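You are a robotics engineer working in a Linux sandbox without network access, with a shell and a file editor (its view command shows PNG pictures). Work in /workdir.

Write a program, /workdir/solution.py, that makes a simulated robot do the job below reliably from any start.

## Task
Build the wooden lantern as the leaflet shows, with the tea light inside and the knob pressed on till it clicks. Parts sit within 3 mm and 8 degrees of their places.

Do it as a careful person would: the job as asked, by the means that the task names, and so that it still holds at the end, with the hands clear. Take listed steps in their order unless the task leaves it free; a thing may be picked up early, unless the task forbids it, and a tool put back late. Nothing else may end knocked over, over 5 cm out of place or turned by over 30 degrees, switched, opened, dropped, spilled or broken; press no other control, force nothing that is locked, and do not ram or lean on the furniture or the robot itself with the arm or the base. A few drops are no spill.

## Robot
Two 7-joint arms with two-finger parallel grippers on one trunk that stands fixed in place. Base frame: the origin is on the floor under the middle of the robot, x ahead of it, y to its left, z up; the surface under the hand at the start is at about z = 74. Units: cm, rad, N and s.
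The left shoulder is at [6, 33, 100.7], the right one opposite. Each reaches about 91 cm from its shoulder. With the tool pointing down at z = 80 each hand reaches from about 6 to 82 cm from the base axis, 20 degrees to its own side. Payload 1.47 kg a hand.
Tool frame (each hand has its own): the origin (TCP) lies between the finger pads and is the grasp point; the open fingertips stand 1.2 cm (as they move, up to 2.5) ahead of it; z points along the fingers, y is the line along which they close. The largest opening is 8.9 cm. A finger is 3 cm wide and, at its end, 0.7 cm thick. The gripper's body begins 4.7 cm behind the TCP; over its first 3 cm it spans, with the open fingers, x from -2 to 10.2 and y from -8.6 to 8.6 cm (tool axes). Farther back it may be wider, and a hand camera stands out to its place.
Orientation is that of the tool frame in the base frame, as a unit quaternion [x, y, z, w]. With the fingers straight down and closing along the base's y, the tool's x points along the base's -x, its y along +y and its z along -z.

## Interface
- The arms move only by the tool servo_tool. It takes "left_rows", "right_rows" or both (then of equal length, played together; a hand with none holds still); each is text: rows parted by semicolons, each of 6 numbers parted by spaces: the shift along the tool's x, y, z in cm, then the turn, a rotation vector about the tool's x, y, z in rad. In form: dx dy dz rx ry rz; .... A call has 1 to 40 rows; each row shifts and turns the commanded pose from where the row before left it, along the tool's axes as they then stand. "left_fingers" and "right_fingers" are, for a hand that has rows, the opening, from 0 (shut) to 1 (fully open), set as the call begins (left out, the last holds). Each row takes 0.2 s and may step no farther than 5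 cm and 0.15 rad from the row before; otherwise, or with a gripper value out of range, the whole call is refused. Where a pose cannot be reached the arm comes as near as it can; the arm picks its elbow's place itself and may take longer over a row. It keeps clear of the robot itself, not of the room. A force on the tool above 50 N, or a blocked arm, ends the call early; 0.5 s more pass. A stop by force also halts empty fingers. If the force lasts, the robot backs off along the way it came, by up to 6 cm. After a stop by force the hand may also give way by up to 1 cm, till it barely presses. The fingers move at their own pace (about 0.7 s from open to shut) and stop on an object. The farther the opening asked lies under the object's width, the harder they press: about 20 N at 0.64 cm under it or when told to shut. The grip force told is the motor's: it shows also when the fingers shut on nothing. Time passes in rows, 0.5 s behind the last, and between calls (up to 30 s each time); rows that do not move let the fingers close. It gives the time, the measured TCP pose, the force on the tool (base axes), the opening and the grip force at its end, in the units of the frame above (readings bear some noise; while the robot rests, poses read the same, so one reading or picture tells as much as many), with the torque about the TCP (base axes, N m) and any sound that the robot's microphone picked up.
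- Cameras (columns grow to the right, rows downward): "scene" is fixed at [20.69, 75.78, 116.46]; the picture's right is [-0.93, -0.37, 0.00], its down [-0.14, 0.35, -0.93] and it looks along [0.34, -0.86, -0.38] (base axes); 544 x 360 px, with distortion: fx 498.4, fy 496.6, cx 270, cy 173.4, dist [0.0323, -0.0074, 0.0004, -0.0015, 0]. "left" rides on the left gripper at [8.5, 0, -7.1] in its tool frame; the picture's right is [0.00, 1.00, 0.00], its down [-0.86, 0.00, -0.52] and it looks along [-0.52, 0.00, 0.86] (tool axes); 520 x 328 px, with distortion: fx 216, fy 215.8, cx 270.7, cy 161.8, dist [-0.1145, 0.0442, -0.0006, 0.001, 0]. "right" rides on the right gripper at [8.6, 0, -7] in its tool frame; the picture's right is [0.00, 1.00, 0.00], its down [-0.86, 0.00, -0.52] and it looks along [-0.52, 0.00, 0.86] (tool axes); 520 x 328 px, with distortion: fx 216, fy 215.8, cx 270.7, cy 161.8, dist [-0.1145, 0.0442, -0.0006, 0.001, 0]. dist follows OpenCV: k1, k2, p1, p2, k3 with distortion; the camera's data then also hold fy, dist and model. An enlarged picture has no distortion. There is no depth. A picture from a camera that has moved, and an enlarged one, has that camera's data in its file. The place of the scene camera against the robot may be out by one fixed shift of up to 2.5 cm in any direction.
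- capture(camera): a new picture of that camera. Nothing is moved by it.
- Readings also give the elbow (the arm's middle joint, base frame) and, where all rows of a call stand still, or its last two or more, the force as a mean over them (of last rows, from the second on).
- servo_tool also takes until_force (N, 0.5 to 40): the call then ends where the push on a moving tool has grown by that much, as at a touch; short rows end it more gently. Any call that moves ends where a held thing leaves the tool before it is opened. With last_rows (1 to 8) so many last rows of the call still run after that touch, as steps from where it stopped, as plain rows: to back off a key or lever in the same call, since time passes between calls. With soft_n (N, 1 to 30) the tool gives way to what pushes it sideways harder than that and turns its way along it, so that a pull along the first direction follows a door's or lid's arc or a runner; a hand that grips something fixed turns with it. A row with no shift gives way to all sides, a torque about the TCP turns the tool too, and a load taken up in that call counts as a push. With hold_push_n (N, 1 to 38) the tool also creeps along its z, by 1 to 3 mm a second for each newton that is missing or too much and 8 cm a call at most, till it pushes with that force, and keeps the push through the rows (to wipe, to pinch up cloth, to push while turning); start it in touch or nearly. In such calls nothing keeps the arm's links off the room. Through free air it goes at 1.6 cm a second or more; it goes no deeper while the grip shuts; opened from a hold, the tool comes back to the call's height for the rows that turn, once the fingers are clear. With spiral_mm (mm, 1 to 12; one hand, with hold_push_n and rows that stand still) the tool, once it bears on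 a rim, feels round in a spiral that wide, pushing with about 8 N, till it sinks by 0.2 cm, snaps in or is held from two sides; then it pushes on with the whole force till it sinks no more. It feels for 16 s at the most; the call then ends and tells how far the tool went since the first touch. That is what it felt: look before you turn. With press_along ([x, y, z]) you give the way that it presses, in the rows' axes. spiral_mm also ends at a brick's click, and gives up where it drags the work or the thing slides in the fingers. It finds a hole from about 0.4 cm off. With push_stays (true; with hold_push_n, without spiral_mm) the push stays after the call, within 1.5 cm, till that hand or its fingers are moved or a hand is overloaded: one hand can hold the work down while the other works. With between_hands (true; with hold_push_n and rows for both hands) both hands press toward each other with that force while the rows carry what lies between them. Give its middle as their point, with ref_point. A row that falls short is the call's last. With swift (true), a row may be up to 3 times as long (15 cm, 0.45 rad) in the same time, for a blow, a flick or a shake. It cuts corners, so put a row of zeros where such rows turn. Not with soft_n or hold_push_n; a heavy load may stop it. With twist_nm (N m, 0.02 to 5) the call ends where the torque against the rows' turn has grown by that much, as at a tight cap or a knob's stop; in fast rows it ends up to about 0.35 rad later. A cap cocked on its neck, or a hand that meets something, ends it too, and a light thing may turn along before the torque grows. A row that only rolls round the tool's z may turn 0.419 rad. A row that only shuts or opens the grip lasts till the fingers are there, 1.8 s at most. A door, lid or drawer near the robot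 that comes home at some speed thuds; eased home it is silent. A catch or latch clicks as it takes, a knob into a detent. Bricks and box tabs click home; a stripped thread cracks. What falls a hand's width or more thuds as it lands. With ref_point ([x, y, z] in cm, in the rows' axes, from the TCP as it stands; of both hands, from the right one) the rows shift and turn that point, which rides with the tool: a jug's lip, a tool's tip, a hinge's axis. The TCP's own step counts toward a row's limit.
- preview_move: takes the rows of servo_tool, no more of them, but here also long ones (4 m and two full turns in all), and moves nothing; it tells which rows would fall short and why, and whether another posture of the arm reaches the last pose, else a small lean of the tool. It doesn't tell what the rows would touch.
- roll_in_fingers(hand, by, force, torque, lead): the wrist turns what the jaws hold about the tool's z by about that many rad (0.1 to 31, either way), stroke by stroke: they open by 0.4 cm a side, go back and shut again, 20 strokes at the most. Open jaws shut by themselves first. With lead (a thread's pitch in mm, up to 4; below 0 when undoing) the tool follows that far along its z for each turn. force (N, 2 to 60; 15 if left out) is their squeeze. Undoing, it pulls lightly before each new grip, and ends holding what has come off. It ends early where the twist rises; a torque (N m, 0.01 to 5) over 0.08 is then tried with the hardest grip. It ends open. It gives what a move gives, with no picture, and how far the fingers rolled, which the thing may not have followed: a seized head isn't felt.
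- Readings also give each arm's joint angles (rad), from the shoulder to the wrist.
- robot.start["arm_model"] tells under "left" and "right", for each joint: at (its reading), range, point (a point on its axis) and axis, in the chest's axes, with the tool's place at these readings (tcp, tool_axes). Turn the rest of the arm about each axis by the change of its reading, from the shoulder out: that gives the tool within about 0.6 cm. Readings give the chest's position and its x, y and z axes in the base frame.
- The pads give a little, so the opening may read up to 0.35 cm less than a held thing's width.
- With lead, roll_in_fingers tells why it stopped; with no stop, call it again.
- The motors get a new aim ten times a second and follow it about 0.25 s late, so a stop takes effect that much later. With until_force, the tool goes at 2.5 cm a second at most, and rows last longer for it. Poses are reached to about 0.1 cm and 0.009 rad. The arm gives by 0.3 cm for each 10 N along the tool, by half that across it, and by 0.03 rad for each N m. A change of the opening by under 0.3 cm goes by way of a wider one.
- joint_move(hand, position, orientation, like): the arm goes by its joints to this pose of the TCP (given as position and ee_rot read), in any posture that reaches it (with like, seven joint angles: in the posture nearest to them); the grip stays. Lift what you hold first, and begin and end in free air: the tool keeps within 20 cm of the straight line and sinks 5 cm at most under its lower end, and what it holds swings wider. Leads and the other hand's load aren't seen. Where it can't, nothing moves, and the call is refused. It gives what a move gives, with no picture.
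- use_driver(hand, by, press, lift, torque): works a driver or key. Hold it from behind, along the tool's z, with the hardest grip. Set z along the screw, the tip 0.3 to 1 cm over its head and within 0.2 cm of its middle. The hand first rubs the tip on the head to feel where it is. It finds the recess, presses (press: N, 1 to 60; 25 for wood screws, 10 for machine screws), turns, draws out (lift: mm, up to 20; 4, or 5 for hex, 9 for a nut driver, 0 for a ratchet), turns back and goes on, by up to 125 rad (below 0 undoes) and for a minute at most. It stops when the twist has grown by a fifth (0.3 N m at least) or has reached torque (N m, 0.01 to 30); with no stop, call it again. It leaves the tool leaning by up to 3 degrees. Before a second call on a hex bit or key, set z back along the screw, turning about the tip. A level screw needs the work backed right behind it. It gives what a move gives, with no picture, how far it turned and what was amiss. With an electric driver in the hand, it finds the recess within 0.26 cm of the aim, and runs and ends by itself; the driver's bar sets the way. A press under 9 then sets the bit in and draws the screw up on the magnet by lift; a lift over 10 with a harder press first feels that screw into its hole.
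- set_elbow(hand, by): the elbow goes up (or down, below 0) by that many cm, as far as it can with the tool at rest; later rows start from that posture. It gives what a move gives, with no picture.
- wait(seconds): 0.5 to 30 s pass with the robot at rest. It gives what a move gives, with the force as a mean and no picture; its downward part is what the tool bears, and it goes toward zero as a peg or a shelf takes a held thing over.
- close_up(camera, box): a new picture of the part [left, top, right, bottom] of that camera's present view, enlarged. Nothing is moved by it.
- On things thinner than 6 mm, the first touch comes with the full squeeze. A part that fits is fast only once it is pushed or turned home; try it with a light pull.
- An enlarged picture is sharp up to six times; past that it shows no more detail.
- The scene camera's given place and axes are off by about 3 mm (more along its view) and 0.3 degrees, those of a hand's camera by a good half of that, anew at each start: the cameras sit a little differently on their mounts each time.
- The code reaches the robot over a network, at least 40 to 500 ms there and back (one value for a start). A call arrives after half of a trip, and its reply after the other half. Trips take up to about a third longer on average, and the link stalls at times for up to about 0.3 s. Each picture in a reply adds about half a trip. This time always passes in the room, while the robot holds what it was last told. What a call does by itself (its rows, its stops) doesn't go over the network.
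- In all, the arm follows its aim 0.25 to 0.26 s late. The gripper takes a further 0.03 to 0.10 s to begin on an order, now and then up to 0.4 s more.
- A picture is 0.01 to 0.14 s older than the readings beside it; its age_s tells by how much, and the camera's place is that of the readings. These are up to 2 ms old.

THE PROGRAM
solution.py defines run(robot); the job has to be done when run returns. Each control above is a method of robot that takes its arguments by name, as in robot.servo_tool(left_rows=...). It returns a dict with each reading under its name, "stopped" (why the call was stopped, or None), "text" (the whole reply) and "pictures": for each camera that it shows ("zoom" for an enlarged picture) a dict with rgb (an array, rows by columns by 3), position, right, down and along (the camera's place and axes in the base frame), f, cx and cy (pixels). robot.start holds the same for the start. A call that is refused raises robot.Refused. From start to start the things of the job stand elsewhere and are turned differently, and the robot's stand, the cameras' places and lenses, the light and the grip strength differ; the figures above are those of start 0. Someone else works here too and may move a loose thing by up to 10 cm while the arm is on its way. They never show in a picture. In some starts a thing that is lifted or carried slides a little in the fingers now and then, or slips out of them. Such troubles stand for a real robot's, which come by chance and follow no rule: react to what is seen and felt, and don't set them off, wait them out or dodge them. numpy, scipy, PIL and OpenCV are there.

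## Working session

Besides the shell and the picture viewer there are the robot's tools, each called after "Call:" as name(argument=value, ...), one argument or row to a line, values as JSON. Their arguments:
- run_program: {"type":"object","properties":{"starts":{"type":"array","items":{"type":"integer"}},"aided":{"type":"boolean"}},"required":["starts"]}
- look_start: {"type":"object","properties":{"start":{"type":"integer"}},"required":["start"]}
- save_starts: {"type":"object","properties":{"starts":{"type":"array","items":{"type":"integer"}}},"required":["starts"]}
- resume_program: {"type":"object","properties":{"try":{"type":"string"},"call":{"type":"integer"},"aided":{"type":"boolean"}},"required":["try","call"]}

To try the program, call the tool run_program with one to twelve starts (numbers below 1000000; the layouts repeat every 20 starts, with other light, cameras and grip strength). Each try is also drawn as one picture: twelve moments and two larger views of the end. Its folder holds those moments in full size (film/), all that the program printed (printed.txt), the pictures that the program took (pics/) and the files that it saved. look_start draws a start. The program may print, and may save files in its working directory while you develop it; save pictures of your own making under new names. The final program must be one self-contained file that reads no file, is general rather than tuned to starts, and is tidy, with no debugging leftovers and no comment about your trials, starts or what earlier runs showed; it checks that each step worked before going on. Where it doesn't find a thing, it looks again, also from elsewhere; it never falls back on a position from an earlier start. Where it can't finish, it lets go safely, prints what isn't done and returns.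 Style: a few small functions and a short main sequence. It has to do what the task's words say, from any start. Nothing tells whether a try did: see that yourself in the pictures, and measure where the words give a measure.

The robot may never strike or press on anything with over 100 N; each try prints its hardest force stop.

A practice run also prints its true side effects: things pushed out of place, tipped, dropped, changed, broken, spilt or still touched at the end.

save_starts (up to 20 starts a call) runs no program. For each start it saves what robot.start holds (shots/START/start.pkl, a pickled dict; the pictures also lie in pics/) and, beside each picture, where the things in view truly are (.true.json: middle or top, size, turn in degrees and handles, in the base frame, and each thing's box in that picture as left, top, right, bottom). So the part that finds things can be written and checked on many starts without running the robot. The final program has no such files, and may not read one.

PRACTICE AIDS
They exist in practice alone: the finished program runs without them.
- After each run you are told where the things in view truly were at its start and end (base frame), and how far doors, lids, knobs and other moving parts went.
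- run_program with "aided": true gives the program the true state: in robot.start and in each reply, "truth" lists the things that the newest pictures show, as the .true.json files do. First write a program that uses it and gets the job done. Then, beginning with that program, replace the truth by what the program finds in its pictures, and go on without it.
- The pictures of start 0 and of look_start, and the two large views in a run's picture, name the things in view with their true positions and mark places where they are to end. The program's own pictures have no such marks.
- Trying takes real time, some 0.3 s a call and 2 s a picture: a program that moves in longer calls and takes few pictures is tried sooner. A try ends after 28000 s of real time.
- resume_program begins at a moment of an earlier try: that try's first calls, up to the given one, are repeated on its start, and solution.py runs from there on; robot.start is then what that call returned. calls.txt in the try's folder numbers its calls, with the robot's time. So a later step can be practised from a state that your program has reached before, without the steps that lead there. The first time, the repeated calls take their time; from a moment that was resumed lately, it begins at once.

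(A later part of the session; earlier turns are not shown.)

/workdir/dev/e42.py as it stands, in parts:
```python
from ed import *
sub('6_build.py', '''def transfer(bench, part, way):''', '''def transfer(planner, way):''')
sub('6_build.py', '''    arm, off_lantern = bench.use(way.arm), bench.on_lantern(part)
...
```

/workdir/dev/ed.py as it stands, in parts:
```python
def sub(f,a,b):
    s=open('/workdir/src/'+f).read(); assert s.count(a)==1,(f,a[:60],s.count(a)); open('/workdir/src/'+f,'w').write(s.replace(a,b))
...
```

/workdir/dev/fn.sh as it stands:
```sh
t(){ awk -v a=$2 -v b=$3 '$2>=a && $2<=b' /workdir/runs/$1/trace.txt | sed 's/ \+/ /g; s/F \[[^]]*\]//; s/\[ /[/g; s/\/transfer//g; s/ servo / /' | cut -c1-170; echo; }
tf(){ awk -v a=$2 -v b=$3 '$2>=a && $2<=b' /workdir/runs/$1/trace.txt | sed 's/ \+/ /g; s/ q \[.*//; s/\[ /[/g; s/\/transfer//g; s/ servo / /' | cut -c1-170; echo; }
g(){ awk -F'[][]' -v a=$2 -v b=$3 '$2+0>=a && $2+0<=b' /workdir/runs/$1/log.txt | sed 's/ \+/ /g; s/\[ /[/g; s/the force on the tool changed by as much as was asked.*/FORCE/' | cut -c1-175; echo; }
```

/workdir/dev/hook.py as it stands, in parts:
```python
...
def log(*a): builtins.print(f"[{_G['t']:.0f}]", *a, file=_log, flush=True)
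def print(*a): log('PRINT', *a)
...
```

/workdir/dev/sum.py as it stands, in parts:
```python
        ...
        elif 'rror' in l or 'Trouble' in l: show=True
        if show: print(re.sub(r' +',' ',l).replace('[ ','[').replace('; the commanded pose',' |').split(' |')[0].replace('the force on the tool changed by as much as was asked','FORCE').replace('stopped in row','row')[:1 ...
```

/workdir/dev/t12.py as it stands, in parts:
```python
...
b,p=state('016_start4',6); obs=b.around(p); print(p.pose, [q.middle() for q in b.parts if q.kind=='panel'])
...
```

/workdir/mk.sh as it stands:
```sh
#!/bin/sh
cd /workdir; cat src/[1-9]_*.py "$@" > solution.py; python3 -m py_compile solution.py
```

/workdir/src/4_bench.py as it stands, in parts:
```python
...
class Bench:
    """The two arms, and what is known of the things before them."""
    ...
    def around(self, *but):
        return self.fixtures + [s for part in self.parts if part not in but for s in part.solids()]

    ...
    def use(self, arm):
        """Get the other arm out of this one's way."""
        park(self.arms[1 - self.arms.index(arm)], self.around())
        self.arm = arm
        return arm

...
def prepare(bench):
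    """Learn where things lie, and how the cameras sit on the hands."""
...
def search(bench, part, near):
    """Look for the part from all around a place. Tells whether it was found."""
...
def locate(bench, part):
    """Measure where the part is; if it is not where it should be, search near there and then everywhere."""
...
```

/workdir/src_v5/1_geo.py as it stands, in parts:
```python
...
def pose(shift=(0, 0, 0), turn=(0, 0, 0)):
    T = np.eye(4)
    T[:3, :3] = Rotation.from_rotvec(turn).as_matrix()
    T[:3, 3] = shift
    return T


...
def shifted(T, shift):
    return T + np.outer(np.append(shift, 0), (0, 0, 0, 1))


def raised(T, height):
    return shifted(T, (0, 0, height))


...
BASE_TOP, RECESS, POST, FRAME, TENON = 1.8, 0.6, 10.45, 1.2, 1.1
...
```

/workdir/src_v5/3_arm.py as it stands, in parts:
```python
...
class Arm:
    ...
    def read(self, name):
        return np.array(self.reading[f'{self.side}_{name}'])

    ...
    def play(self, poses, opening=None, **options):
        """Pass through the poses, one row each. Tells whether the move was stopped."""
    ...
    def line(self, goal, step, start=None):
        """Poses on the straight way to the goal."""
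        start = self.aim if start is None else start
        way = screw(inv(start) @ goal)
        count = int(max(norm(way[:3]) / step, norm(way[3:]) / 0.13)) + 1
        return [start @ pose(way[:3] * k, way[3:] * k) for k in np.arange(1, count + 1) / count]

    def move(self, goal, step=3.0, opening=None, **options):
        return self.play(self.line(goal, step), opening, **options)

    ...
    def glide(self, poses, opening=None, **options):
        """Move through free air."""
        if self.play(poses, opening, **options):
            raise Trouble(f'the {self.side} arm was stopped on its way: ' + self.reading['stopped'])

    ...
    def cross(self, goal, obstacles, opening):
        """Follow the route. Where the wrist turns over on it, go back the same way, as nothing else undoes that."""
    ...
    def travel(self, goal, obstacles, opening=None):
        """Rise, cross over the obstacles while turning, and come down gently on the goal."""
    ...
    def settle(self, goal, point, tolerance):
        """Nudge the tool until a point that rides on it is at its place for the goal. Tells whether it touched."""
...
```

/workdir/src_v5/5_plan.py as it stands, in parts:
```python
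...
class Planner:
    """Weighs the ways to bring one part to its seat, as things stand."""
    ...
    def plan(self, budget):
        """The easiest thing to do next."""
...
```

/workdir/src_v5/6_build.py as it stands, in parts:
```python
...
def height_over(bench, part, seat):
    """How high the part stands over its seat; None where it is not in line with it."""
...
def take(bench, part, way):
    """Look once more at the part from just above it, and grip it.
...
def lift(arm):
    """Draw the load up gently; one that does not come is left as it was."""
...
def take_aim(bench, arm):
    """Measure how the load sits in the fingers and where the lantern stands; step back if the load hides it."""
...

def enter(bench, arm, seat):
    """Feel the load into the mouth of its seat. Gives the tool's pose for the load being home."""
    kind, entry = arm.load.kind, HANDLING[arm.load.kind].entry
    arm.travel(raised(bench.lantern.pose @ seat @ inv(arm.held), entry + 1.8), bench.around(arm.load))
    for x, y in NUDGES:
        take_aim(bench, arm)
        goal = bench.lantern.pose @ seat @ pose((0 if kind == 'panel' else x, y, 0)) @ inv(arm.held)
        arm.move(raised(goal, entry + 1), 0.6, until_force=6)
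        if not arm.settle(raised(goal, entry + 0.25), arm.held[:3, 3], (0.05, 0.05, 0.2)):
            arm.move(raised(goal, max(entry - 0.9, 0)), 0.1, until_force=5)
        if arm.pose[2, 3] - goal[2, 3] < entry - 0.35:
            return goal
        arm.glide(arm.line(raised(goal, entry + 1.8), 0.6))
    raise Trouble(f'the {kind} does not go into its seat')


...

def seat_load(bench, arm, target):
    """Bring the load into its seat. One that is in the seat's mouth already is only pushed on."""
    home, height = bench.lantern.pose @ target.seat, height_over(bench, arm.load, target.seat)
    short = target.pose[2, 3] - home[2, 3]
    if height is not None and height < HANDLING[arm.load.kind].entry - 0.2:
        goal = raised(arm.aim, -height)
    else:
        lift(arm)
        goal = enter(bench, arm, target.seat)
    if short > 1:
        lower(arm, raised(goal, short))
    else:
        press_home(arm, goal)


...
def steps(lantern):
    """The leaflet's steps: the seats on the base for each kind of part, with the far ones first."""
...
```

```bash
cd /workdir/dev; . ./fn.sh; g 024_start55 0 345 | cut -c1-170 | sed 's/tyaw//; s/ttilt//; s/stopped in//'
```

```text
[24] fit#0 call 12 find_rack rack l s=0.61 d=[0.1 -0.1 0. ] [-0. -0. 0.3] at [64.9 16.1 80.08] tilt 0 
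[24] fit#1 call 12 find_rack rack l s=0.59 d=[0.01 -0.05 -0. ] [-0. -0. 0.7] at [64.81 28.15 81.27] tilt 0 
[24] fit#2 call 12 find_leaflet leaflet l s=0.87 d=[-0.76 11.86 0.01] [0. 0. 0.3] at [90.3 -2.05 87.26] tilt 0 of 13 first 0.36
[58] calibrate left [64.96 -1.32 74.85] 0.9 [0.05 -0.16 -0.12 -0.12 -0.13 0.24]
[88] calibrate right [65. -1.49 74.9 ] 0.86 [0.01 0.02 -0.13 -0.03 0.04 0.05]
[97] fit#3 call 49 examine knob r s=1.00 d=[0.07 -0.45 -0.83] [-6.4 -179.2 3. ] at [73.87 -41.45 75.37] tilt 178 err [-0.03 -0.05 0.07]  -12.0  180 of 20 first 0
[109] fit#4 call 53 examine tea r s=0.89 d=[0.01 -0.12 0.05] [0.6 0.1 -1.3] at [52.61 0.48 76.9 ] tilt 1 err [0.01 -0.02 0.1 ]  -3.0  0
[109] plan tea light r w3.8 cost 0 seat pick [53 0 78] yaw 213 lean -0 [50 36 0 44 -3] put [65 -1 79] yaw 200 lean -0 [59 28 0 59 -8] call 53
[114] fit#5 call 56 take tea r s=0.94 d=[0.01 0.02 -0. ] [0. -0. -0.2] at [52.62 0.5 76.86] tilt 0 err [0.02 0. 0.06]  -3.0  0
[126] fit#6 call 65 take_aim tea r s=0.90 d=[0.02 -0.07 0.05] [0.1 -0.3 0. ] at [64.95 -1.54 80.71] tilt 0 err [0.05 -0.04 0.11]  -16.0  0
[126] fit#7 call 65 take_aim base r s=0.93 d=[0.02 -0.02 0.01] [0. 0. 0.] at [65.02 -1.51 75.81] tilt 0 err [0.02 -0.01 0.01]  -90.0  0
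[146] fit#8 call 78 examine tea r s=0.99 d=[0.08 -0.02 0. ] [0.9 0.2 0.6] at [65.1 -1.53 78.07] tilt 1 err [0. -0.03 0.07]  -16.0  0
[146] fit#9 call 78 examine base r s=0.89 d=[-0.01 0.01 -0.03] [0.1 -0. -0. ] at [65.01 -1.5 75.78] tilt 0 err [0.01 0. -0.02]  -90.0  0
[160] fit#10 call 85 examine post l s=0.89 d=[0.13 0.09 0.06] [-0.2 0.3 -0.1] at [57.45 28.16 81.38] tilt 0 err [-0.05 0.16 0.08]  -90.0  0
[160] plan post l w1.8 cost 5 seat pick [57 28 86] yaw 181 lean -22 [35 -6 4 14 11] put [69 -6 87] yaw 180 lean -23 [59 -35 13 45 45] call 85
[165] fit#11 call 88 take post l s=0.95 d=[-0.01 0.02 -0.01] [0.1 -0. -0.5] at [57.44 28.18 81.37] tilt 0 err [-0.06 0.18 0.07]  -90.0  0
[182] fit#12 call 97 take_aim post l s=0.81 d=[0.02 0.21 -0.09] [-0.1 -0.1 -0. ] at [69.04 -5.4 84.8 ] tilt 0 err [-0.06 0.2 -0.1 ]  -90.0  0
[182] fit#13 call 97 take_aim base l s=0.83 d=[-0.04 0.2 -0.01] [-0. 0. -0.1] at [64.97 -1.3 75.78] tilt 0 err [-0.03 0.2 -0.02]  -90.0  0
[191] stop 104 enter/seat_load/transfer [68.77, -5.76, 87.69] [-0.5, 0.4, 0.2]  row 10 (left hand): FORCE
[192] fit#14 call 106 take_aim post l s=0.76 d=[0. -0.04 0.03] [0.1 0.1 0. ] at [69.25 -5.56 84.75] tilt 0 err [-0.05 0.14 -0.15]  -90.0  0 of 15 first 0.76
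[192] fit#15 call 106 take_aim base l s=0.84 d=[-0.01 -0.02 -0.01] [-0. 0. 0.] at [64.97 -1.32 75.77] tilt 0 err [-0.03 0.18 -0.03]  -90.0  0
[200] stop 110 enter/seat_load/transfer [68.62, -5.8, 87.7] [0.2, 1.0, 1.3]  row 9 (left hand): FORCE
[201] fit#16 call 112 take_aim post l s=0.79 d=[0.02 0.01 -0.07] [-0. -0.1 -0. ] at [69.09 -5.68 84.82] tilt 0 err [-0.01 0.22 -0.08]  -90.0  0
[201] fit#17 call 112 take_aim base l s=0.87 d=[0. -0.06 -0.01] [-0. 0. -0.2] at [64.97 -1.37 75.77] tilt 0 err [-0.03 0.13 -0.03]  -90.0  0
[214] stop 124 enter/seat_load/transfer [68.7, -5.66, 87.73] [0.0, 0.7, 0.9]  row 11 (left hand): FORCE
[216] fit#18 call 126 take_aim post l s=0.77 d=[-0.09 -0. -0.05] [-0.1 0.1 -0. ] at [69.14 -5.49 84.76] tilt 0 err [-0.06 0.21 -0.14]  -91.0  0 of 15 first 0.77
[216] fit#19 call 126 take_aim base l s=0.85 d=[-0.08 0.2 -0.01] [-0. -0. 0.3] at [64.89 -1.17 75.76] tilt 0 err [-0.11 0.13 -0.04]  -90.0  0
[226] stop 132 enter/seat_load/transfer [68.69, -5.44, 87.65] [0.0, -0.9, 0.1]  row 10 (left hand): FORCE
[227] fit#20 call 134 take_aim post l s=0.78 d=[0.08 -0.02 0.07] [0. -0.2 -0. ] at [69.28 -5.21 85.05] tilt 0 err [-0.02 0.19 -0.15]  -90.0  0
[227] fit#21 call 134 take_aim base l s=0.84 d=[0.03 0.06 -0. ] [-0. 0. 0.2] at [64.92 -1.11 75.76] tilt 0 err [-0.08 0.19 -0.04]  -90.0  0
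[234] stop 139 enter/seat_load/transfer [68.87, -5.7, 87.81] [-0.5, 1.1, 0.1]  row 9 (left hand): FORCE
[235] fit#22 call 141 take_aim post l s=0.78 d=[-0.06 0.04 -0.03] [0.1 0.3 0. ] at [69.31 -5.33 84.79] tilt 0 err [-0.09 0.17 -0.11]  -90.0  1
[235] fit#23 call 141 take_aim base l s=0.82 d=[-0. 0.01 -0. ] [-0. 0. -0.] at [64.92 -1.1 75.76] tilt 0 err [-0.08 0.2 -0.04]  -90.0  0
[240] stop 144 enter/seat_load/transfer [68.66, -5.3, 87.84] [0.3, 0.7, 0.6]  row 8 (left hand): FORCE
[242] fit#24 call 146 take_aim post l s=0.81 d=[0.03 0.01 0.01] [0. -0. -0.] at [69.09 -5.19 84.86] tilt 0 err [-0.01 0.21 -0.14]  -90.0  0
[242] fit#25 call 146 take_aim base l s=0.82 d=[-0.01 -0. -0. ] [-0. 0. 0.1] at [64.91 -1.11 75.75] tilt 0 err [-0.09 0.19 -0.05]  -90.0  0
[247] stop 149 enter/seat_load/transfer [68.54, -5.82, 87.85] [0.5, 0.3, 0.2]  row 9 (left hand): FORCE
[248] fit#26 call 151 take_aim post l s=0.75 d=[-0. -0.01 0.02] [-0.1 0.1 -0. ] at [69.11 -5.66 84.91] tilt 0 err [-0.09 0.14 -0.09]  -90.0  0 of 15 first 0.75
[248] fit#27 call 151 take_aim base l s=0.85 d=[0.02 -0.01 -0. ] [-0. 0. -0.1] at [64.93 -1.11 75.75] tilt 0 err [-0.07 0.19 -0.05]  -90.0  0
[257] stop 157 enter/seat_load/transfer [68.9, -5.35, 87.81] [0.4, 0.3, 0.1]  row 10 (left hand): FORCE
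[272] stop 161 set_down/put_back/transfer [57.09, 28.06, 87.22] [-0.4, 0.4, 0.3]  row 10 (left hand): FORCE
[275] PRINT Trying again: the post does not go into its seat
[282] fit#28 call 167 examine post l s=0.94 d=[-0.09 -0.16 -1. ] [-0.4 -0.1 2.4] at [57.44 28.12 81.32] tilt 0 err [-0.06 0.12 0.02]  -88.0  0
[292] fit#29 call 172 refit_lantern base l s=0.86 d=[-0. 0.02 -0.1 ] [0.1 0.1 0.2] at [64.92 -1.09 75.71] tilt 0 err [-0.08 0.11 -0.09]  -90.0  0
[292] plan post l w1.8 cost 13 seat pick [57 28 86] yaw 182 lean -30 [32 -8 15 5 11] put [69 -5 87] yaw 90 lean -30 [61 -24 24 57 -81] call 172
[297] fit#30 call 175 take post l s=0.96 d=[-0.01 0.01 -0.01] [0. -0.1 -0.2] at [57.44 28.14 81.31] tilt 0 err [-0.06 0.14 0.01]  -88.0  0
[316] fit#31 call 185 take_aim post l s=0.75 d=[-0.01 0.08 -0.03] [-0. 0.2 -0. ] at [69.26 -5.21 84.46] tilt 0 err [0.06 0.09 -0.14]  -179.0  0 of 15 first 0.75
[316] fit#32 call 185 take_aim base l s=0.92 d=[0. 0.08 -0. ] [0. 0. -0.3] at [64.92 -1.02 75.7 ] tilt 0 err [-0.08 0.18 -0.1 ]  -90.0  0
```

```bash
cd /workdir/dev; . ./fn.sh; tf 024_start55 165 258 | cut -c1-120; tf 024_start55 312 340 | cut -c1-120; python3 show.py a 024_start55:12 024_start55:16 024_start55:24 024_start55:31; cat show.py
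```

```text
89 168.1 l take [57.12, 28.23, 86.07] F [-0.2, -0.3, 0.5] w 3.81 0.2
90 169.0 l settle/take [57.12, 28.23, 86.1] F [1.1, -0.7, 0.1] w 3.81 0.0
91 169.9 l settle/take [57.12, 28.23, 86.09] F [0.6, 0.2, 0.2] w 3.81 0.0
92 170.7 l settle/take [57.01, 28.12, 86.2] F [-0.2, -0.2, 0.2] w 3.81 0.0
93 171.8 l grip/take [56.96, 28.15, 86.17] F [0.9, -0.6, 0.4] w 1.78 28.1
94 173.8 l lift/seat_load [56.91, 28.19, 88.13] F [-0.1, -0.3, -0.6] w 1.78 27.5
95 180.7 l cross/travel/enter [68.55, -5.58, 91.23] F [-0.7, -0.4, -0.3] w 1.78 28.1
96 182.2 l travel/enter/seat_load [68.54, -5.61, 89.67] F [-0.9, -0.3, 0.1] w 1.78 28.4
98 183.7 l enter/seat_load [68.53, -5.62, 88.88] F [0.6, 0.6, 0.0] w 1.78 28.6
99 184.7 l settle/enter/seat_load [68.57, -5.62, 88.07] F [0.6, -0.3, -0.6] w 1.78 27.7
100 185.6 l settle/enter/seat_load [68.6, -5.67, 88.08] F [1.0, -0.1, -0.1] w 1.78 27.4
101 186.5 l settle/enter/seat_load [68.66, -5.71, 88.13] F [0.1, 0.0, 0.5] w 1.78 27.6
102 187.3 l settle/enter/seat_load [68.67, -5.7, 88.15] F [0.2, -0.1, -0.8] w 1.78 27.9
103 188.2 l settle/enter/seat_load [68.66, -5.71, 88.15] F [-0.2, 1.2, -0.4] w 1.78 28.1
104 190.8 l enter/seat_load [68.77, -5.76, 87.69] F [-0.5, 0.4, 0.2] w 1.78 27.4
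105 192.3 l enter/seat_load [68.77, -5.73, 89.6] F [-0.4, -0.3, -0.5] w 1.78 27.7
107 195.3 l enter/seat_load [68.69, -5.93, 88.74] F [0.7, 0.5, -0.5] w 1.78 27.5
108 196.4 l settle/enter/seat_load [68.71, -5.91, 87.98] F [-0.1, 1.2, 0.0] w 1.78 27.7
109 197.2 l settle/enter/seat_load [68.64, -5.82, 87.99] F [-0.2, 0.2, 1.4] w 1.78 28.0
110 199.6 l enter/seat_load [68.62, -5.8, 87.7] F [0.2, 1.0, 1.3] w 1.78 28.2
111 201.1 l enter/seat_load [68.59, -5.86, 89.74] F [0.1, -0.1, 0.3] w 1.78 27.9
113 202.6 l enter/seat_load [68.85, -5.7, 88.94] F [0.2, -0.1, -0.3] w 1.78 28.0
114 203.7 l settle/enter/seat_load [68.6, -5.75, 88.23] F [0.1, 0.4, 0.4] w 1.78 28.3
115 204.6 l settle/enter/seat_load [68.61, -5.73, 88.22] F [0.1, -0.1, 0.2] w 1.78 28.2
116 205.4 l settle/enter/seat_load [68.76, -5.74, 88.21] F [0.3, -0.5, 0.2] w 1.78 28.0
117 206.3 l settle/enter/seat_load [68.77, -5.65, 88.14] F [-0.4, -0.3, -0.5] w 1.78 27.8
118 207.2 l settle/enter/seat_load [68.8, -5.64, 88.14] F [0.4, 0.4, 0.0] w 1.78 28.1
119 208.0 l settle/enter/seat_load [68.84, -5.75, 88.13] F [-1.0, 0.7, 0.8] w 1.78 27.8
120 208.9 l settle/enter/seat_load [68.79, -5.64, 88.12] F [-0.1, 0.0, -0.2] w 1.78 27.8
121 209.8 l settle/enter/seat_load [68.79, -5.65, 88.09] F [-0.6, 0.9, -0.1] w 1.78 27.9
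122 210.6 l settle/enter/seat_load [68.83, -5.76, 88.18] F [-0.2, -0.3, -0.2] w 1.78 28.3
123 211.5 l settle/enter/seat_load [68.78, -5.67, 88.14] F [-0.2, 0.3, -0.3] w 1.78 28.2
124 214.3 l enter/seat_load [68.7, -5.66, 87.73] F [0.0, 0.7, 0.9] w 1.78 27.8
125 215.8 l enter/seat_load [68.73, -5.69, 89.73] F [-0.2, -0.1, 1.0] w 1.78 27.5
127 219.1 l enter/seat_load [68.72, -5.53, 88.81] F [-0.5, 0.9, 0.0] w 1.78 28.1
128 220.1 l settle/enter/seat_load [68.64, -5.58, 88.14] F [-0.9, 0.2, -0.7] w 1.78 28.3
129 221.0 l settle/enter/seat_load [68.64, -5.58, 88.12] F [-0.2, -0.2, -0.2] w 1.78 27.7
130 221.9 l settle/enter/seat_load [68.72, -5.68, 88.1] F [0.5, -0.5, 0.2] w 1.78 27.5
131 222.8 l settle/enter/seat_load [68.66, -5.58, 88.19] F [0.3, 0.1, -0.5] w 1.78 27.8
132 225.5 l enter/seat_load [68.69, -5.44, 87.65] F [0.0, -0.9, 0.1] w 1.78 27.9
133 227.0 l enter/seat_load [68.8, -5.37, 89.95] F [-0.3, 0.2, -0.6] w 1.78 27.4
135 228.5 l enter/seat_load [68.94, -5.62, 89.12] F [-0.5, -0.1, 0.2] w 1.78 28.1
136 229.5 l settle/enter/seat_load [68.92, -5.46, 88.2] F [-0.3, 0.8, 0.1] w 1.78 28.2
137 230.4 l settle/enter/seat_load [68.84, -5.58, 88.15] F [0.0, 0.0, 0.3] w 1.78 27.8
138 231.3 l settle/enter/seat_load [68.77, -5.64, 88.04] F [-0.9, 0.3, -0.5] w 1.78 27.8
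139 233.8 l enter/seat_load [68.87, -5.7, 87.81] F [-0.5, 1.1, 0.1] w 1.78 27.6
140 235.3 l enter/seat_load [68.9, -5.56, 89.72] F [-0.6, -0.1, -0.4] w 1.78 27.8
142 236.8 l enter/seat_load [68.69, -5.31, 89.01] F [-0.1, 0.4, 0.2] w 1.78 27.9
143 237.8 l settle/enter/seat_load [68.59, -5.39, 88.22] F [0.0, 0.0, -0.4] w 1.78 27.7
144 240.1 l enter/seat_load [68.66, -5.3, 87.84] F [0.3, 0.7, 0.6] w 1.78 27.8
145 241.6 l enter/seat_load [68.62, -5.38, 89.77] F [0.0, -0.9, 0.3] w 1.78 27.8
147 243.2 l enter/seat_load [68.53, -5.82, 89.0] F [-0.1, -0.4, 0.6] w 1.78 28.1
148 244.3 l settle/enter/seat_load [68.47, -5.76, 88.2] F [0.1, -0.2, -0.2] w 1.78 27.8
149 246.7 l enter/seat_load [68.54, -5.82, 87.85] F [0.5, 0.3, 0.2] w 1.78 28.1
150 248.2 l enter/seat_load [68.65, -5.86, 89.81] F [-0.7, -0.4, -0.2] w 1.78 27.6
152 251.1 l enter/seat_load [69.03, -5.2, 88.96] F [0.2, 0.8, 0.5] w 1.78 28.1
153 252.2 l settle/enter/seat_load [69.08, -5.31, 88.18] F [-0.2, 0.3, 0.0] w 1.78 28.0
154 253.0 l settle/enter/seat_load [68.96, -5.21, 88.05] F [-0.2, 0.0, 1.0] w 1.78 27.9
155 253.9 l settle/enter/seat_load [68.87, -5.27, 88.16] F [0.9, -0.5, -1.1] w 1.78 27.9
156 254.8 l settle/enter/seat_load [68.88, -5.26, 88.16] F [0.1, -0.1, -0.5] w 1.78 28.4
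157 257.4 l enter/seat_load [68.9, -5.35, 87.81] F [0.4, 0.3, 0.1] w 1.78 27.9

183 315.1 l cross/travel/enter [69.24, -4.47, 91.25] F [0.0, -0.5, 0.7] w 1.77 28.2
184 316.5 l travel/enter/seat_load [69.26, -4.68, 89.21] F [0.2, 0.9, -0.7] w 1.77 28.2
186 319.5 l enter/seat_load [69.15, -4.6, 88.67] F [0.0, 0.4, -0.1] w 1.77 28.2
187 320.6 l settle/enter/seat_load [69.25, -4.71, 87.92] F [-0.4, -0.3, -0.4] w 1.77 28.1
188 321.5 l settle/enter/seat_load [69.25, -4.7, 87.9] F [-0.6, 0.3, -0.5] w 1.77 27.6
189 322.3 l settle/enter/seat_load [69.09, -4.68, 87.91] F [-0.4, -0.2, -0.2] w 1.77 28.1
190 323.2 l settle/enter/seat_load [69.14, -4.59, 87.86] F [0.5, 0.4, -0.7] w 1.77 28.0
191 324.1 l settle/enter/seat_load [69.05, -4.71, 88.01] F [-0.2, -1.0, -0.2] w 1.77 27.4
192 324.9 l settle/enter/seat_load [69.19, -4.73, 87.91] F [-1.0, 0.3, -0.9] w 1.77 28.1
193 328.0 l enter/seat_load [69.16, -4.59, 86.74] F [0.7, -0.4, -0.3] w 1.77 27.9
194 329.9 l press_home/seat_load [69.14, -4.59, 86.61] F [-0.1, 1.2, 6.2] w 1.77 27.8
195 331.1 l press_home/seat_load [69.17, -4.61, 86.61] F [-2.6, 2.7, 9.4] w 1.77 28.5
196 332.4 l press_home/seat_load [69.14, -4.68, 86.63] F [1.0, 0.2, 0.6] w 1.77 28.7
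197 333.4 l grip/let_go [69.09, -4.73, 86.58] F [1.0, -0.6, -0.1] w 2.89 0.0
198 335.3 l let_go [68.96, -4.78, 91.56] F [0.3, -0.6, -0.2] w 2.89 0.0
199 337.7 l rise/park/use [67.28, -3.77, 104.76] F [0.4, -0.5, 0.4] w 2.89 0.0

# usage: show.py out run:fit[:view] ...
from off import *
ims=[]
for a in sys.argv[2:]:
    a=a.split(':'); r=rec(a[0],int(a[1]))
    for v in r['views'] if len(a)<3 else [r['views'][int(a[2])]]:
        im=draw(v,r['part'].solids(r['where']),r['others']); ims.append(cv2.resize(im,(520,328),interpolation=cv2.INTER_AREA))
while len(ims)%2: ims.append(ims[0]*0)
cv2.imwrite('/workdir/v/'+sys.argv[1]+'.png',np.vstack([np.hstack(ims[i:i+2]) for i in range(0,len(ims),2)]))
```

View /workdir/v/a.png

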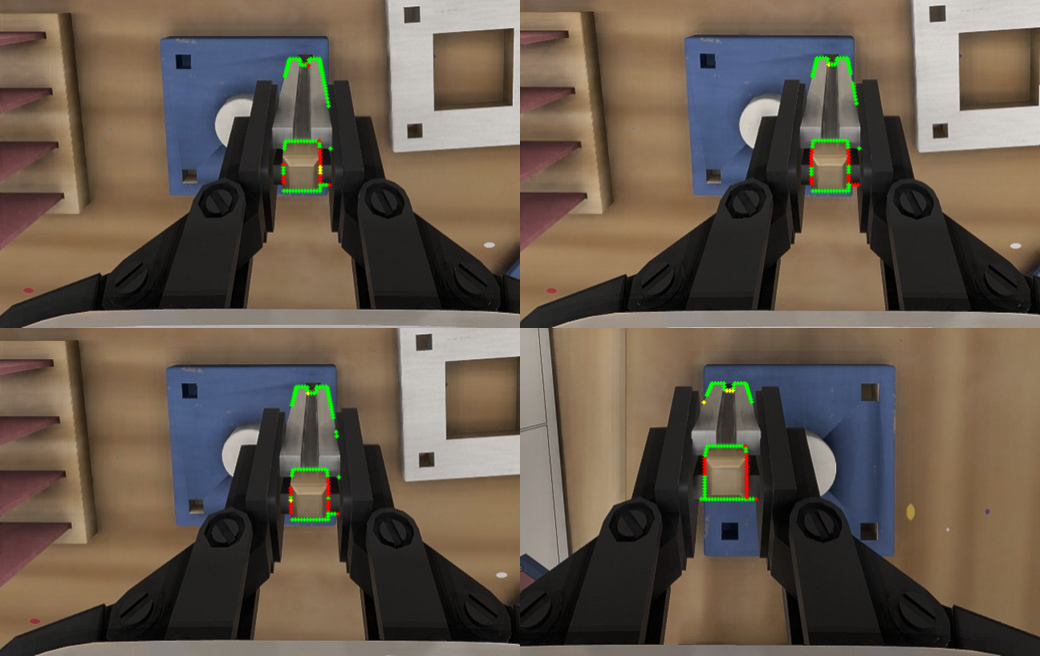

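```bash
cd /workdir/dev; cat > ent.py <<'EOF'
import sys,re,collections
S=collections.defaultdict(list)
for r in sys.argv[1:]:
    cur=None
    for l in open(r+'/log.txt'):
        m=re.search(r'plan (\w+).* w([\d.]+) cost \d+ (seat|rest) .* put \[(.*?)\] yaw \S+ lean (\S+)',l)
        if m: cur=[r[-2:],l.split(']')[0][1:],m[2],int(m[5]),0,0,int(m[4].split()[0])]; S[m[1]].append(cur)
        if cur and ' take_aim base' in l: cur[4]+=1
        if cur and 'does not go into' in l: cur[5]=1
for k,L in S.items():
    L=[c for c in L if c[4]]
    print(k,len(L),sorted(collections.Counter(c[4] for c in L).items()))
    print('    ',' '.join(f'{c[0]}@{c[1]}:w{c[2]},l{c[3]},x{c[6]},n{c[4]}{"F"*c[5]}' for c in L if c[4]>2))
EOF
python3 ent.py ../runs/02[0-4]_start*
```

```text
tea 34 [(1, 33), (2, 1)]
     
post 154 [(1, 108), (2, 16), (3, 3), (4, 8), (5, 3), (6, 2), (8, 14)]
     14@347:w1.8,l8,x46,n4 14@432:w1.8,l0,x46,n3 34@350:w1.8,l0,x46,n3 54@440:w1.8,l0,x46,n3 45@430:w1.8,l45,x43,n4 47@221:w1.8,l0,x54,n4 63@240:w1.8,l0,x59,n4 74@230:w1.8,l0,x54,n4 74@320:w1.8,l0,x46,n6 75@271:w1.8,l-8,x61,n5 77@314:w1.8,l-15,x61,n5 45@422:w1.8,l0,x41,n4 49@228:w1.8,l0,x41,n5 43@377:w1.8,l45,x59,n4 43@476:w1.8,l0,x51,n4 43@1232:w1.8,l0,x51,n8F 43@1511:w1.8,l-60,x51,n8F 43@1766:w1.8,l38,x49,n8F 43@1917:w1.8,l30,x51,n8F 43@2043:w1.8,l30,x51,n8F 43@2173:w1.8,l30,x52,n8F 43@2483:w1.8,l37,x49,n8F 43@2648:w1.8,l30,x51,n8F 43@2802:w1.8,l-53,x51,n8F 43@2976:w1.8,l30,x51,n8F 43@3189:w1.8,l30,x52,n8F 43@3353:w1.8,l-52,x51,n8F 43@3517:w1.8,l37,x49,n8F 55@160:w1.8,l-23,x69,n8F 55@378:w1.8,l-7,x69,n6
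panel 126 [(1, 112), (2, 7), (3, 2), (4, 1), (6, 3), (10, 1)]
     55@468:w0.4,l-7,x65,n3 40@1170:w7.3,l37,x50,n6 42@724:w7.3,l52,x45,n3 45@1139:w7.3,l45,x47,n6 45@1285:w0.4,l0,x45,n4 43@892:w0.4,l0,x50,n10F 44@1902:w7.3,l45,x50,n6
frame 27 [(1, 27)]
     
roof 27 [(1, 25), (2, 2)]
     
knob 28 [(1, 27), (10, 1)]
     54@1262:w2.48,l0,x50,n10F
```

```bash
cd /workdir/dev; cat > ent2.py <<'EOF'
import sys,re,numpy as np
np.set_printoptions(precision=2,suppress=True,linewidth=200)
for r in sys.argv[2:]:
    T=[]
    for l in open(r+'/trace.txt'):
        m=re.match(r'(\d+) (\S+) \w+ (\w) (\S+) \[(.*?)\] F \[(.*?)\]',l)
        T.append((int(m[1]),m[4],np.array(eval(m[5])),np.array(eval(m[6])),m[3]))
    L=open(r+'/log.txt').read().split('\n'); plans=[(i,l) for i,l in enumerate(L) if '] plan ' in l]+[(len(L),'call 99999')]
    for (i,l),(j,l2) in zip(plans,plans[1:]):
        if 'plan '+sys.argv[1] not in l or ' seat ' not in l: continue
        a,b=int(l.split()[-1]),int(l2.split()[-1]); t=[x for x in T if a<x[0]<=b]
        ph=[x for x in t if x[1].startswith('press_home')]
        stops=[int(s.split()[2]) for s in L[i:j] if ' stop ' in s and 'enter/seat' in s]
        if not ph or len(stops)<1: continue
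        end=ph[-1][2]; idx={x[0]:k for k,x in enumerate(t)}
        ok=[k for k,x in enumerate(t) if x[1].startswith('settle/enter')][-1]
        bd=[np.array(re.search(r'd=\[(.*?)\]',s)[1].split(),float)[:2] for s in L[i:j] if 'take_aim base' in s]
        print(r[-2:],l.split(']')[0],ph[-1][4],re.search(r'put (\[.*?\] yaw \S+ lean \S+)',l)[1],'ok from',(t[ok][2]-end)[:2],'base moved',np.sum(bd[1:],axis=0))
        print('      ',' | '.join(f"{(t[idx[s]-1][2]-end)[:2]}>{t[idx[s]][2]-end}" for s in stops))
EOF
python3 ent2.py post ../runs/02[2-4]_start* | sed 's/\[ /[/g; s/  */ /g' | cut -c1-260
```

```text
63 [240 l [59 3 87] yaw 180 lean -0 ok from [-0.1 0.03] base moved [0.01 0.02]
 [0.13 0.02]>[0.15 0. 0.92] | [0.02 0.03]>[0.06 -0.02 0.95] | [0. -0.12]>[0.09 -0.08 0.95]
63 [323 l [51 -6 87] yaw 180 lean -0 ok from [-0.07 0.02] base moved [0. 0.01]
 [-0.09 -0.01]>[-0.09 0. 0.93] | [-0.07 0.02]>[-0.05 0. 0.87]
74 [230 l [54 -7 87] yaw 180 lean -0 ok from [-0.07 0.05] base moved [-0.06 -0.01]
 [-0.03 -0.02]>[0.03 -0.06 0.87] | [0.05 -0.09]>[0.05 -0.14 1. ] | [0.03 -0.18]>[0.01 -0.16 0.96]
74 [320 l [46 -16 87] yaw 91 lean 0 ok from [-0.13 0.08] base moved [0.1 0.23]
 [-0.19 -0.19]>[-0.23 -0.17 -0.01] | [-0.02 -0.05]>[-0.03 -0.05 1.06] | [-0.03 -0.05]>[0. 0. 1.06] | [-0.05 0.04]>[-0.14 -0.14 1.05] | [-0.14 -0.14]>[-0.15 -0.06 1.05] | [-0.09 0.01]>[0.05 0.05 1.06] | [0.05 0.05]>[0.06 0.08 1.06] | [-0.02 0.14]>[-0.09 0.21 1.
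75 [152 l [69 -6 87] yaw 180 lean -23 ok from [-0.07 0. ] base moved [0.01 -0.02]
 [-0.01 0.06]>[0. 0.05 0.84]
75 [271 l [61 -6 87] yaw 180 lean -8 ok from [0.12 0.02] base moved [0. 0.01]
 [0.26 0. ]>[0.25 0. 0.84] | [0.11 -0.02]>[0.07 -0.04 0.89] | [0.07 -0.08]>[0.13 -0.07 0.92] | [0.17 0.06]>[0.21 0.06 1.02]
77 [314 l [61 -11 87] yaw 180 lean -15 ok from [-0.1 0.06] base moved [0.01 -0.01]
 [0.03 -0.04]>[0.11 -0.12 0.83] | [0.1 -0.03]>[0.12 -0.01 0.92] | [0.07 -0.11]>[0.06 -0.08 0.91] | [0.06 0.09]>[0.13 0.08 0.97]
41 [327 l [51 -6 87] yaw 180 lean 0 ok from [-0.05 0.05] base moved 0.0
 [-0.05 0.05]>[-0.03 -0.03 0.9 ]
41 [388 l [51 3 87] yaw 181 lean 0 ok from [0.01 -0.08] base moved 0.0
 [0.01 -0.08]>[-0.03 -0.03 0.89]
43 [327 l [51 -6 87] yaw 180 lean -0 ok from [-0.02 0.1 ] base moved 0.0
 [-0.02 0.1 ]>[-0.07 0.05 1.06]
44 [613 l [46 10 86] yaw 91 lean -53 ok from [0.03 0.09] base moved [0. 0.]
 [-0.06 0.04]>[0.04 0.05 0.87]
45 [217 l [49 3 87] yaw 180 lean -0 ok from [0.09 -0.03] base moved [-0.02 -0.01]
 [0.07 0.08]>[0.07 0.05 0.88]
45 [290 l [41 -6 87] yaw 90 lean 0 ok from [0.04 -0.08] base moved [0.03 -0.01]
 [0.09 -0.07]>[0.04 -0.09 0.89]
45 [422 l [41 3 87] yaw 180 lean 0 ok from [-0.12 0.01] base moved [0. 0.01]
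 [-0.38 -0.03]>[-0.39 -0.02 1.08] | [-0.39 -0.02]>[-0.4 -0.05 1.08] | [-0.16 -0.03]>[-0.09 -0.06 1.06] | [-0.1 -0.13]>[-0.05 -0.14 0.96] | [-0.12 0.01]>[-0.06 0.04 0. ]
49 [228 r [41 -21 87] yaw 180 lean -0 ok from [-0.1 0.03] base moved [0.05 0.03]
 [0.08 0. ]>[0.13 0.04 0.99] | [0.01 0.06]>[0.01 0. 0.92] | [0.06 -0.04]>[-0.02 -0.01 0.89] | [0.01 0.07]>[-0.03 0.03 0.89]
51 [318 l [56 -20 87] yaw 90 lean -22 ok from [-0.07 0.05] base moved 0.0
 [-0.07 0.05]>[-0.02 -0.04 0.9 ]
43 [377 r [59 -8 86] yaw 90 lean 45 ok from [0.05 0.04] base moved [0.01 0.06]
 [0.04 -0.13]>[0.12 -0.17 0.88] | [-0.09 0.04]>[0. -0.05 0.91] | [0.16 -0.14]>[0.17 -0.14 0.96]
43 [476 l [51 -6 87] yaw 180 lean -0 ok from [-0.12 0.02] base moved [-0.04 -0.01]
 [-0.06 -0.07]>[-0.02 0.02 0.99] | [-0.12 -0.14]>[-0.04 0.03 1.03] | [0.03 0.18]>[0.03 0.15 0.89]
43 [2324 r [51 4 85] yaw -89 lean 38 ok from [-0.07 -0.06] base moved [0.01 -0.03]
 [-0.11 -0.34]>[-0.13 -0.31 0.37]
45 [371 l [41 -6 87] yaw 90 lean -0 ok from [0.06 0. ] base moved [-0.02 0. ]
 [0.09 -0.08]>[0.08 -0.06 0.92]
55 [378 l [69 3 87] yaw 181 lean -7 ok from [-0.24 -0.07] base moved [-0.06 -0.03]
 [0.1 -0.19]>[0.12 -0.14 0.9 ] | [-0.01 -0.26]>[-0.08 -0.26 0.93] | [0.09 -0.16]>[0.03 -0.22 0.9 ] | [0.04 -0.33]>[0.03 -0.24 0.9 ] | [0.13 -0.49]>[0.17 -0.49 1.05]
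55 [556 l [60 3 87] yaw 181 lean 0 ok from [-0.02 -0.03] base moved 0.0
 [-0.02 -0.03]>[0.07 -0.08 0.92]
57 [611 l [59 -2 87] yaw -0 lean 38 ok from [-0.14 0.04] base moved [0.02 -0.01]
 [-0.09 -0.04]>[-0.06 -0.01 0.9 ]
```

```bash
cd /workdir; cat > dev/exp1.py <<'EOF'


def _run(robot):
    bench = Bench(robot); prepare(bench)
    seat = steps(bench.lantern)['post'][0]
    part = min((p for p in bench.parts if p.kind == 'post'), key=lambda p: p.pose[0, 3])
    locate(bench, part); planner = Planner(bench, part, seat); way = planner.plan(100); arm = bench.use(way.arm)
    take(bench, part, way); lift(arm); seat = way.target.seat; entry = TENON
    arm.travel(raised(bench.lantern.pose @ seat @ inv(arm.held), entry + 1.8), bench.around(arm.load))
    for x, y in [(0, 0), (0.1, 0), (-0.1, 0), (0, 0.1), (0, -0.1), (0.17, 0), (-0.17, 0), (0, 0.17), (0, -0.17), (0.12, 0.12), (-0.12, -0.12), (0.25, 0), (-0.25, 0), (0, 0.25)]:
        out = []
        for variant in ('5', '12', 'wiggle'):
            take_aim(bench, arm)
            goal = shifted(bench.lantern.pose @ seat @ inv(arm.held), (x, y, 0))
            arm.move(raised(goal, entry + 1), 0.6, until_force=6)
            arm.settle(raised(goal, entry + 0.25), arm.held[:3, 3], (0.05, 0.05, 0.2))
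            if variant == 'wiggle':
                ks = np.arange(1, 17)
                arm.play([shifted(goal, (0.13 * np.cos(k * np.pi / 3) * (k < 15), 0.13 * np.sin(k * np.pi / 3) * (k < 15), entry + 0.1 - 0.05 * k)) for k in ks], until_force=12)
            else:
                arm.move(raised(goal, entry - 0.9), 0.1, until_force=int(variant))
            h = arm.pose[2, 3] - goal[2, 3]
            out.append(f'{variant}: {"IN " if h < entry - 0.35 else "-- "} {h:.2f}')
            arm.glide(arm.line(raised(arm.aim, entry + 1.8 - h), 0.6))
        log('RES', x, y, ' | '.join(out), bench.lantern.pose[:2, 3])
EOF
./mk.sh dev/hook.py dev/exp1.py
```

```text
(no output)
```

Call:
run_program(
  starts=[55,49],
  aided=true,
)

```text
start 55: the program ran to its end; ended at 543 s after 375 calls; force stops 0; side effects: hl post0 is still touched; picture: runs/025_start55/film.png
truly, at the start (base frame, cm): battery tea light middle [52.6, 0.5, 76.8], turned -3.0 degrees; lantern post middle [57.5, 28.0, 81.3], turned -90.0 degrees; lantern post middle [62.5, 28.0, 81.3], turned -90.0 degrees; lantern post middle [67.5, 28.0, 81.3], turned -90.0 degrees; lantern post middle [72.5, 28.0, 81.3], turned -90.0 degrees; lantern panel middle [59.0, 16.0, 80.1], turned -90.0 degrees; lantern panel middle [63.0, 16.0, 80.1], turned -90.0 degrees; lantern panel middle [67.0, 16.0, 80.1], turned -90.0 degrees; lantern panel middle [71.0, 16.0, 80.1], turned -90.0 degrees; lantern frame middle [68.5, -17.5, 75.5], turned -86.0 degrees; lantern roof middle [51.0, -27.0, 78.0], turned 55.0 degrees; lantern knob middle [73.9, -41.4, 75.3], turned -12.0 degrees; lantern base middle [65.0, -1.5, 75.8], turned -90.0 degrees; lantern project board middle [61.0,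 -1.5, 75.1], turned -90.0 degrees
truly, at the end (base frame, cm): battery tea light middle [52.6, 0.5, 76.8], turned -3.0 degrees; lantern post middle [67.6, -4.0, 84.8], turned -90.0 degrees; lantern post middle [62.5, 28.0, 81.3], turned -90.0 degrees; lantern post middle [67.5, 28.0, 81.3], turned -90.0 degrees; lantern post middle [72.5, 28.0, 81.3], turned -90.0 degrees; lantern panel middle [59.0, 16.0, 80.1], turned -90.0 degrees; lantern panel middle [63.0, 16.0, 80.1], turned -90.0 degrees; lantern panel middle [67.0, 16.0, 80.1], turned -90.0 degrees; lantern panel middle [71.0, 16.0, 80.1], turned -90.0 degrees; lantern frame middle [68.5, -17.5, 75.5], turned -86.0 degrees; lantern roof middle [51.0, -27.0, 78.0], turned 55.0 degrees; lantern knob middle [73.9, -41.4, 75.3], turned -12.0 degrees; lantern base middle [63.4, 0.1, 75.8], turned -90.0 degrees; lantern project board middle [61.0, -1.5, 75.1], turned -90.0 degrees; lantern leaflet middle [90.2, -2.3, 87.3], turned -85.0 degrees

start 49: the program ran to its end; ended at 586 s after 384 calls; force stops 0; side effects: hl post0 is still touched; picture: runs/025_start49/film.png
truly, at the start (base frame, cm): battery tea light middle [28.1, -27.4, 76.8], turned 131.0 degrees; lantern post middle [37.5, 13.0, 81.3], turned -90.0 degrees; lantern post middle [42.5, 13.0, 81.3], turned -90.0 degrees; lantern post middle [47.5, 13.0, 81.3], turned -90.0 degrees; lantern post middle [52.5, 13.0, 81.3], turned -90.0 degrees; lantern panel middle [39.0, 1.0, 80.1], turned -90.0 degrees; lantern panel middle [43.0, 1.0, 80.1], turned -90.0 degrees; lantern panel middle [47.0, 1.0, 80.1], turned -90.0 degrees; lantern panel middle [51.0, 1.0, 80.1], turned -90.0 degrees; lantern frame middle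 [48.5, -32.5, 75.5], turned -86.0 degrees; lantern roof middle [29.1, -18.1, 78.0], turned -2.0 degrees; lantern knob middle [38.5, -51.3, 76.2], turned 2.0 degrees; lantern base middle [45.0, -16.5, 75.8], turned -90.0 degrees; lantern project board middle [41.0, -16.5, 75.1], turned -90.0 degrees; lantern leaflet middle [71.6, -28.2, 87.3], turned -80.0 degrees
truly, at the end (base frame, cm): battery tea light middle [28.1, -27.4, 76.8], turned 131.0 degrees; lantern post middle [48.2, -18.8, 83.9], turned -179.0 degrees; lantern post middle [42.5, 13.0, 81.3], turned -90.0 degrees; lantern post middle [47.5, 13.0, 81.3], turned -90.0 degrees; lantern post middle [52.5, 13.0, 81.3], turned -90.0 degrees; lantern panel middle [39.0, 1.0, 80.1], turned -90.0 degrees; lantern panel middle [43.0, 1.0, 80.1], turned -90.0 degrees; lantern panel middle [47.0, 1.0, 80.1], turned -90.0 degrees; lantern panel middle [51.0, 1.0, 80.1], turned -90.0 degrees; lantern frame middle [48.5, -32.5, 75.5], turned -86.0 degrees; lantern roof middle [29.1, -18.1, 78.0], turned -2.0 degrees; lantern knob middle [38.5, -51.3, 76.2], turned 2.0 degrees; lantern base middle [43.9, -15.2, 75.8], turned -89.0 degrees; lantern project board middle [41.0, -16.5, 75.1], turned -90.0 degrees; lantern leaflet middle [71.6, -28.2, 87.3], turned -80.0 degrees
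```

```bash
cd /workdir; grep -h -E "RES|PRINT|Error|Trouble" runs/025_start*/log.txt
```

```text
[158] RES 0 0 5: IN  0.11 | 12: IN  0.23 | wiggle: IN  0.43 [ 45.03 -16.5 ]
[193] RES 0.1 0 5: IN  0.39 | 12: --  0.96 | wiggle: IN  0.35 [ 45.07 -16.4 ]
[227] RES -0.1 0 5: IN  0.15 | 12: IN  0.15 | wiggle: IN  0.30 [ 44.88 -16.45]
[257] RES 0 0.1 5: IN  0.11 | 12: IN  0.34 | wiggle: IN  0.29 [ 44.59 -15.9 ]
[291] RES 0 -0.1 5: IN  0.22 | 12: IN  0.20 | wiggle: IN  0.40 [ 44.36 -15.59]
[329] RES 0.17 0 5: --  0.83 | 12: IN  0.34 | wiggle: --  1.09 [ 44.49 -15.54]
[362] RES -0.17 0 5: --  0.91 | 12: IN  0.29 | wiggle: IN  0.43 [ 44.16 -15.43]
[392] RES 0 0.17 5: IN  0.27 | 12: IN  0.11 | wiggle: IN  0.44 [ 43.98 -15.23]
[427] RES 0 -0.17 5: --  1.13 | 12: --  0.87 | wiggle: IN  0.41 [ 43.95 -15.  ]
[454] RES 0.12 0.12 5: --  1.06 | 12: IN  0.27 | wiggle: IN  0.40 [ 44.1  -15.13]
[482] RES -0.12 -0.12 5: --  1.10 | 12: --  1.04 | wiggle: IN  0.33 [ 44.07 -14.99]
[519] RES 0.25 0 5: --  1.13 | 12: --  1.09 | wiggle: --  1.08 [ 43.97 -15.1 ]
[552] RES -0.25 0 5: --  1.23 | 12: --  1.23 | wiggle: IN  0.43 [ 44.05 -15.13]
[586] RES 0 0.25 5: --  1.31 | 12: --  1.33 | wiggle: --  1.29 [ 43.84 -15.03]
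[157] RES 0 0 5: IN  0.12 | 12: --  0.84 | wiggle: IN  0.40 [64.92 -1.3 ]
[193] RES 0.1 0 5: IN  0.20 | 12: IN  0.13 | wiggle: IN  0.39 [65.  -1.4]
[225] RES -0.1 0 5: IN  0.20 | 12: IN  0.24 | wiggle: IN  0.38 [64.79 -1.22]
[259] RES 0 0.1 5: IN  0.05 | 12: IN  -0.00 | wiggle: IN  0.34 [64.58 -0.87]
[287] RES 0 -0.1 5: --  0.85 | 12: IN  0.27 | wiggle: IN  0.36 [64.59 -0.9 ]
[319] RES 0.17 0 5: --  0.89 | 12: IN  0.22 | wiggle: IN  0.44 [64.53 -1.02]
[345] RES -0.17 0 5: --  0.90 | 12: --  1.06 | wiggle: IN  0.49 [64.53 -0.99]
[379] RES 0 0.17 5: IN  0.32 | 12: --  0.89 | wiggle: IN  0.31 [64.1  -0.67]
[403] RES 0 -0.17 5: --  0.82 | 12: IN  0.25 | wiggle: IN  0.40 [64.09 -0.64]
[427] RES 0.12 0.12 5: --  0.95 | 12: --  0.90 | wiggle: IN  0.44 [64.17 -0.69]
[454] RES -0.12 -0.12 5: --  0.87 | 12: IN  0.09 | wiggle: IN  0.37 [64.13 -0.53]
[491] RES 0.25 0 5: --  1.20 | 12: --  0.94 | wiggle: IN  0.34 [63.95 -0.56]
[521] RES -0.25 0 5: --  1.07 | 12: IN  0.12 | wiggle: --  0.89 [63.89 -0.49]
[543] RES 0 0.25 5: IN  0.17 | 12: --  1.11 | wiggle: IN  0.49 [63.39  0.08]
```

```bash
cd /workdir/dev; cat > e44.py <<'EOF'
from ed import *
sub('6_build.py', '''def enter(bench, arm, seat):''', '''def dip(arm, goal, entry):
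    """Go down into the mouth of a seat. A post, whose hole is tight, goes round in small circles on the way."""
    if arm.load.kind == 'post':
        circles = [shifted(goal, (0.13 * np.cos(k), 0.13 * np.sin(k), entry + 0.1 - 0.05 * k)) for k in range(1, 14)]
        arm.play(circles + [raised(goal, entry - 0.6), raised(goal, entry - 0.7)], until_force=12)
    else:
        arm.move(raised(goal, max(entry - 0.9, 0)), 0.1, until_force=5)


def enter(bench, arm, seat):''')
sub('6_build.py', '''            arm.move(raised(goal, max(entry - 0.9, 0)), 0.1, until_force=5)
        if arm.pose''', '''            dip(arm, goal, entry)
        if arm.pose''')
sub('6_build.py', '''def seat_load(bench, arm, target):
    """Bring the load into its seat. One that is in the seat's mouth already is only pushed on."""
    home, height = bench.lantern.pose @ target.seat, height_over(bench, arm.load, target.seat)
    short = target.pose[2, 3] - home[2, 3]
''', '''def straighten(arm, home):
    """Set a post upright that leans in its hole."""
    foot, axis = arm.load.pose[:3, 3], arm.load.pose[:3, 2]
    if arm.load.kind == 'post' and norm(foot - home[:3, 3]) < 0.8 and axis[2] > 0.95:
        arm.move(pose(foot, np.cross(axis, (0, 0, 1))) @ pose(-foot) @ arm.aim, 0.2, until_force=6)


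def seat_load(bench, arm, target):
    """Bring the load into its seat. One that is in the seat's mouth already is only pushed on."""
    home = bench.lantern.pose @ target.seat
    straighten(arm, home)
    height, short = height_over(bench, arm.load, target.seat), target.pose[2, 3] - home[2, 3]
''')
EOF
python3 e44.py; cd ..; ./mk.sh dev/hook.py dev/drop.py; grep -n "def on_lantern" -A5 src/4_bench.py
```

```text
50:    def on_lantern(self, part):
51-        """Whether a loose part lies on the base or reaches over it."""
52-        if part is self.lantern:
53-            return False
54-        return abs(apply(inv(self.lantern.pose) @ part.pose, skin(part.shape, 1.0))[:, :2]).max(axis=1).min() < 5.6
55-
```

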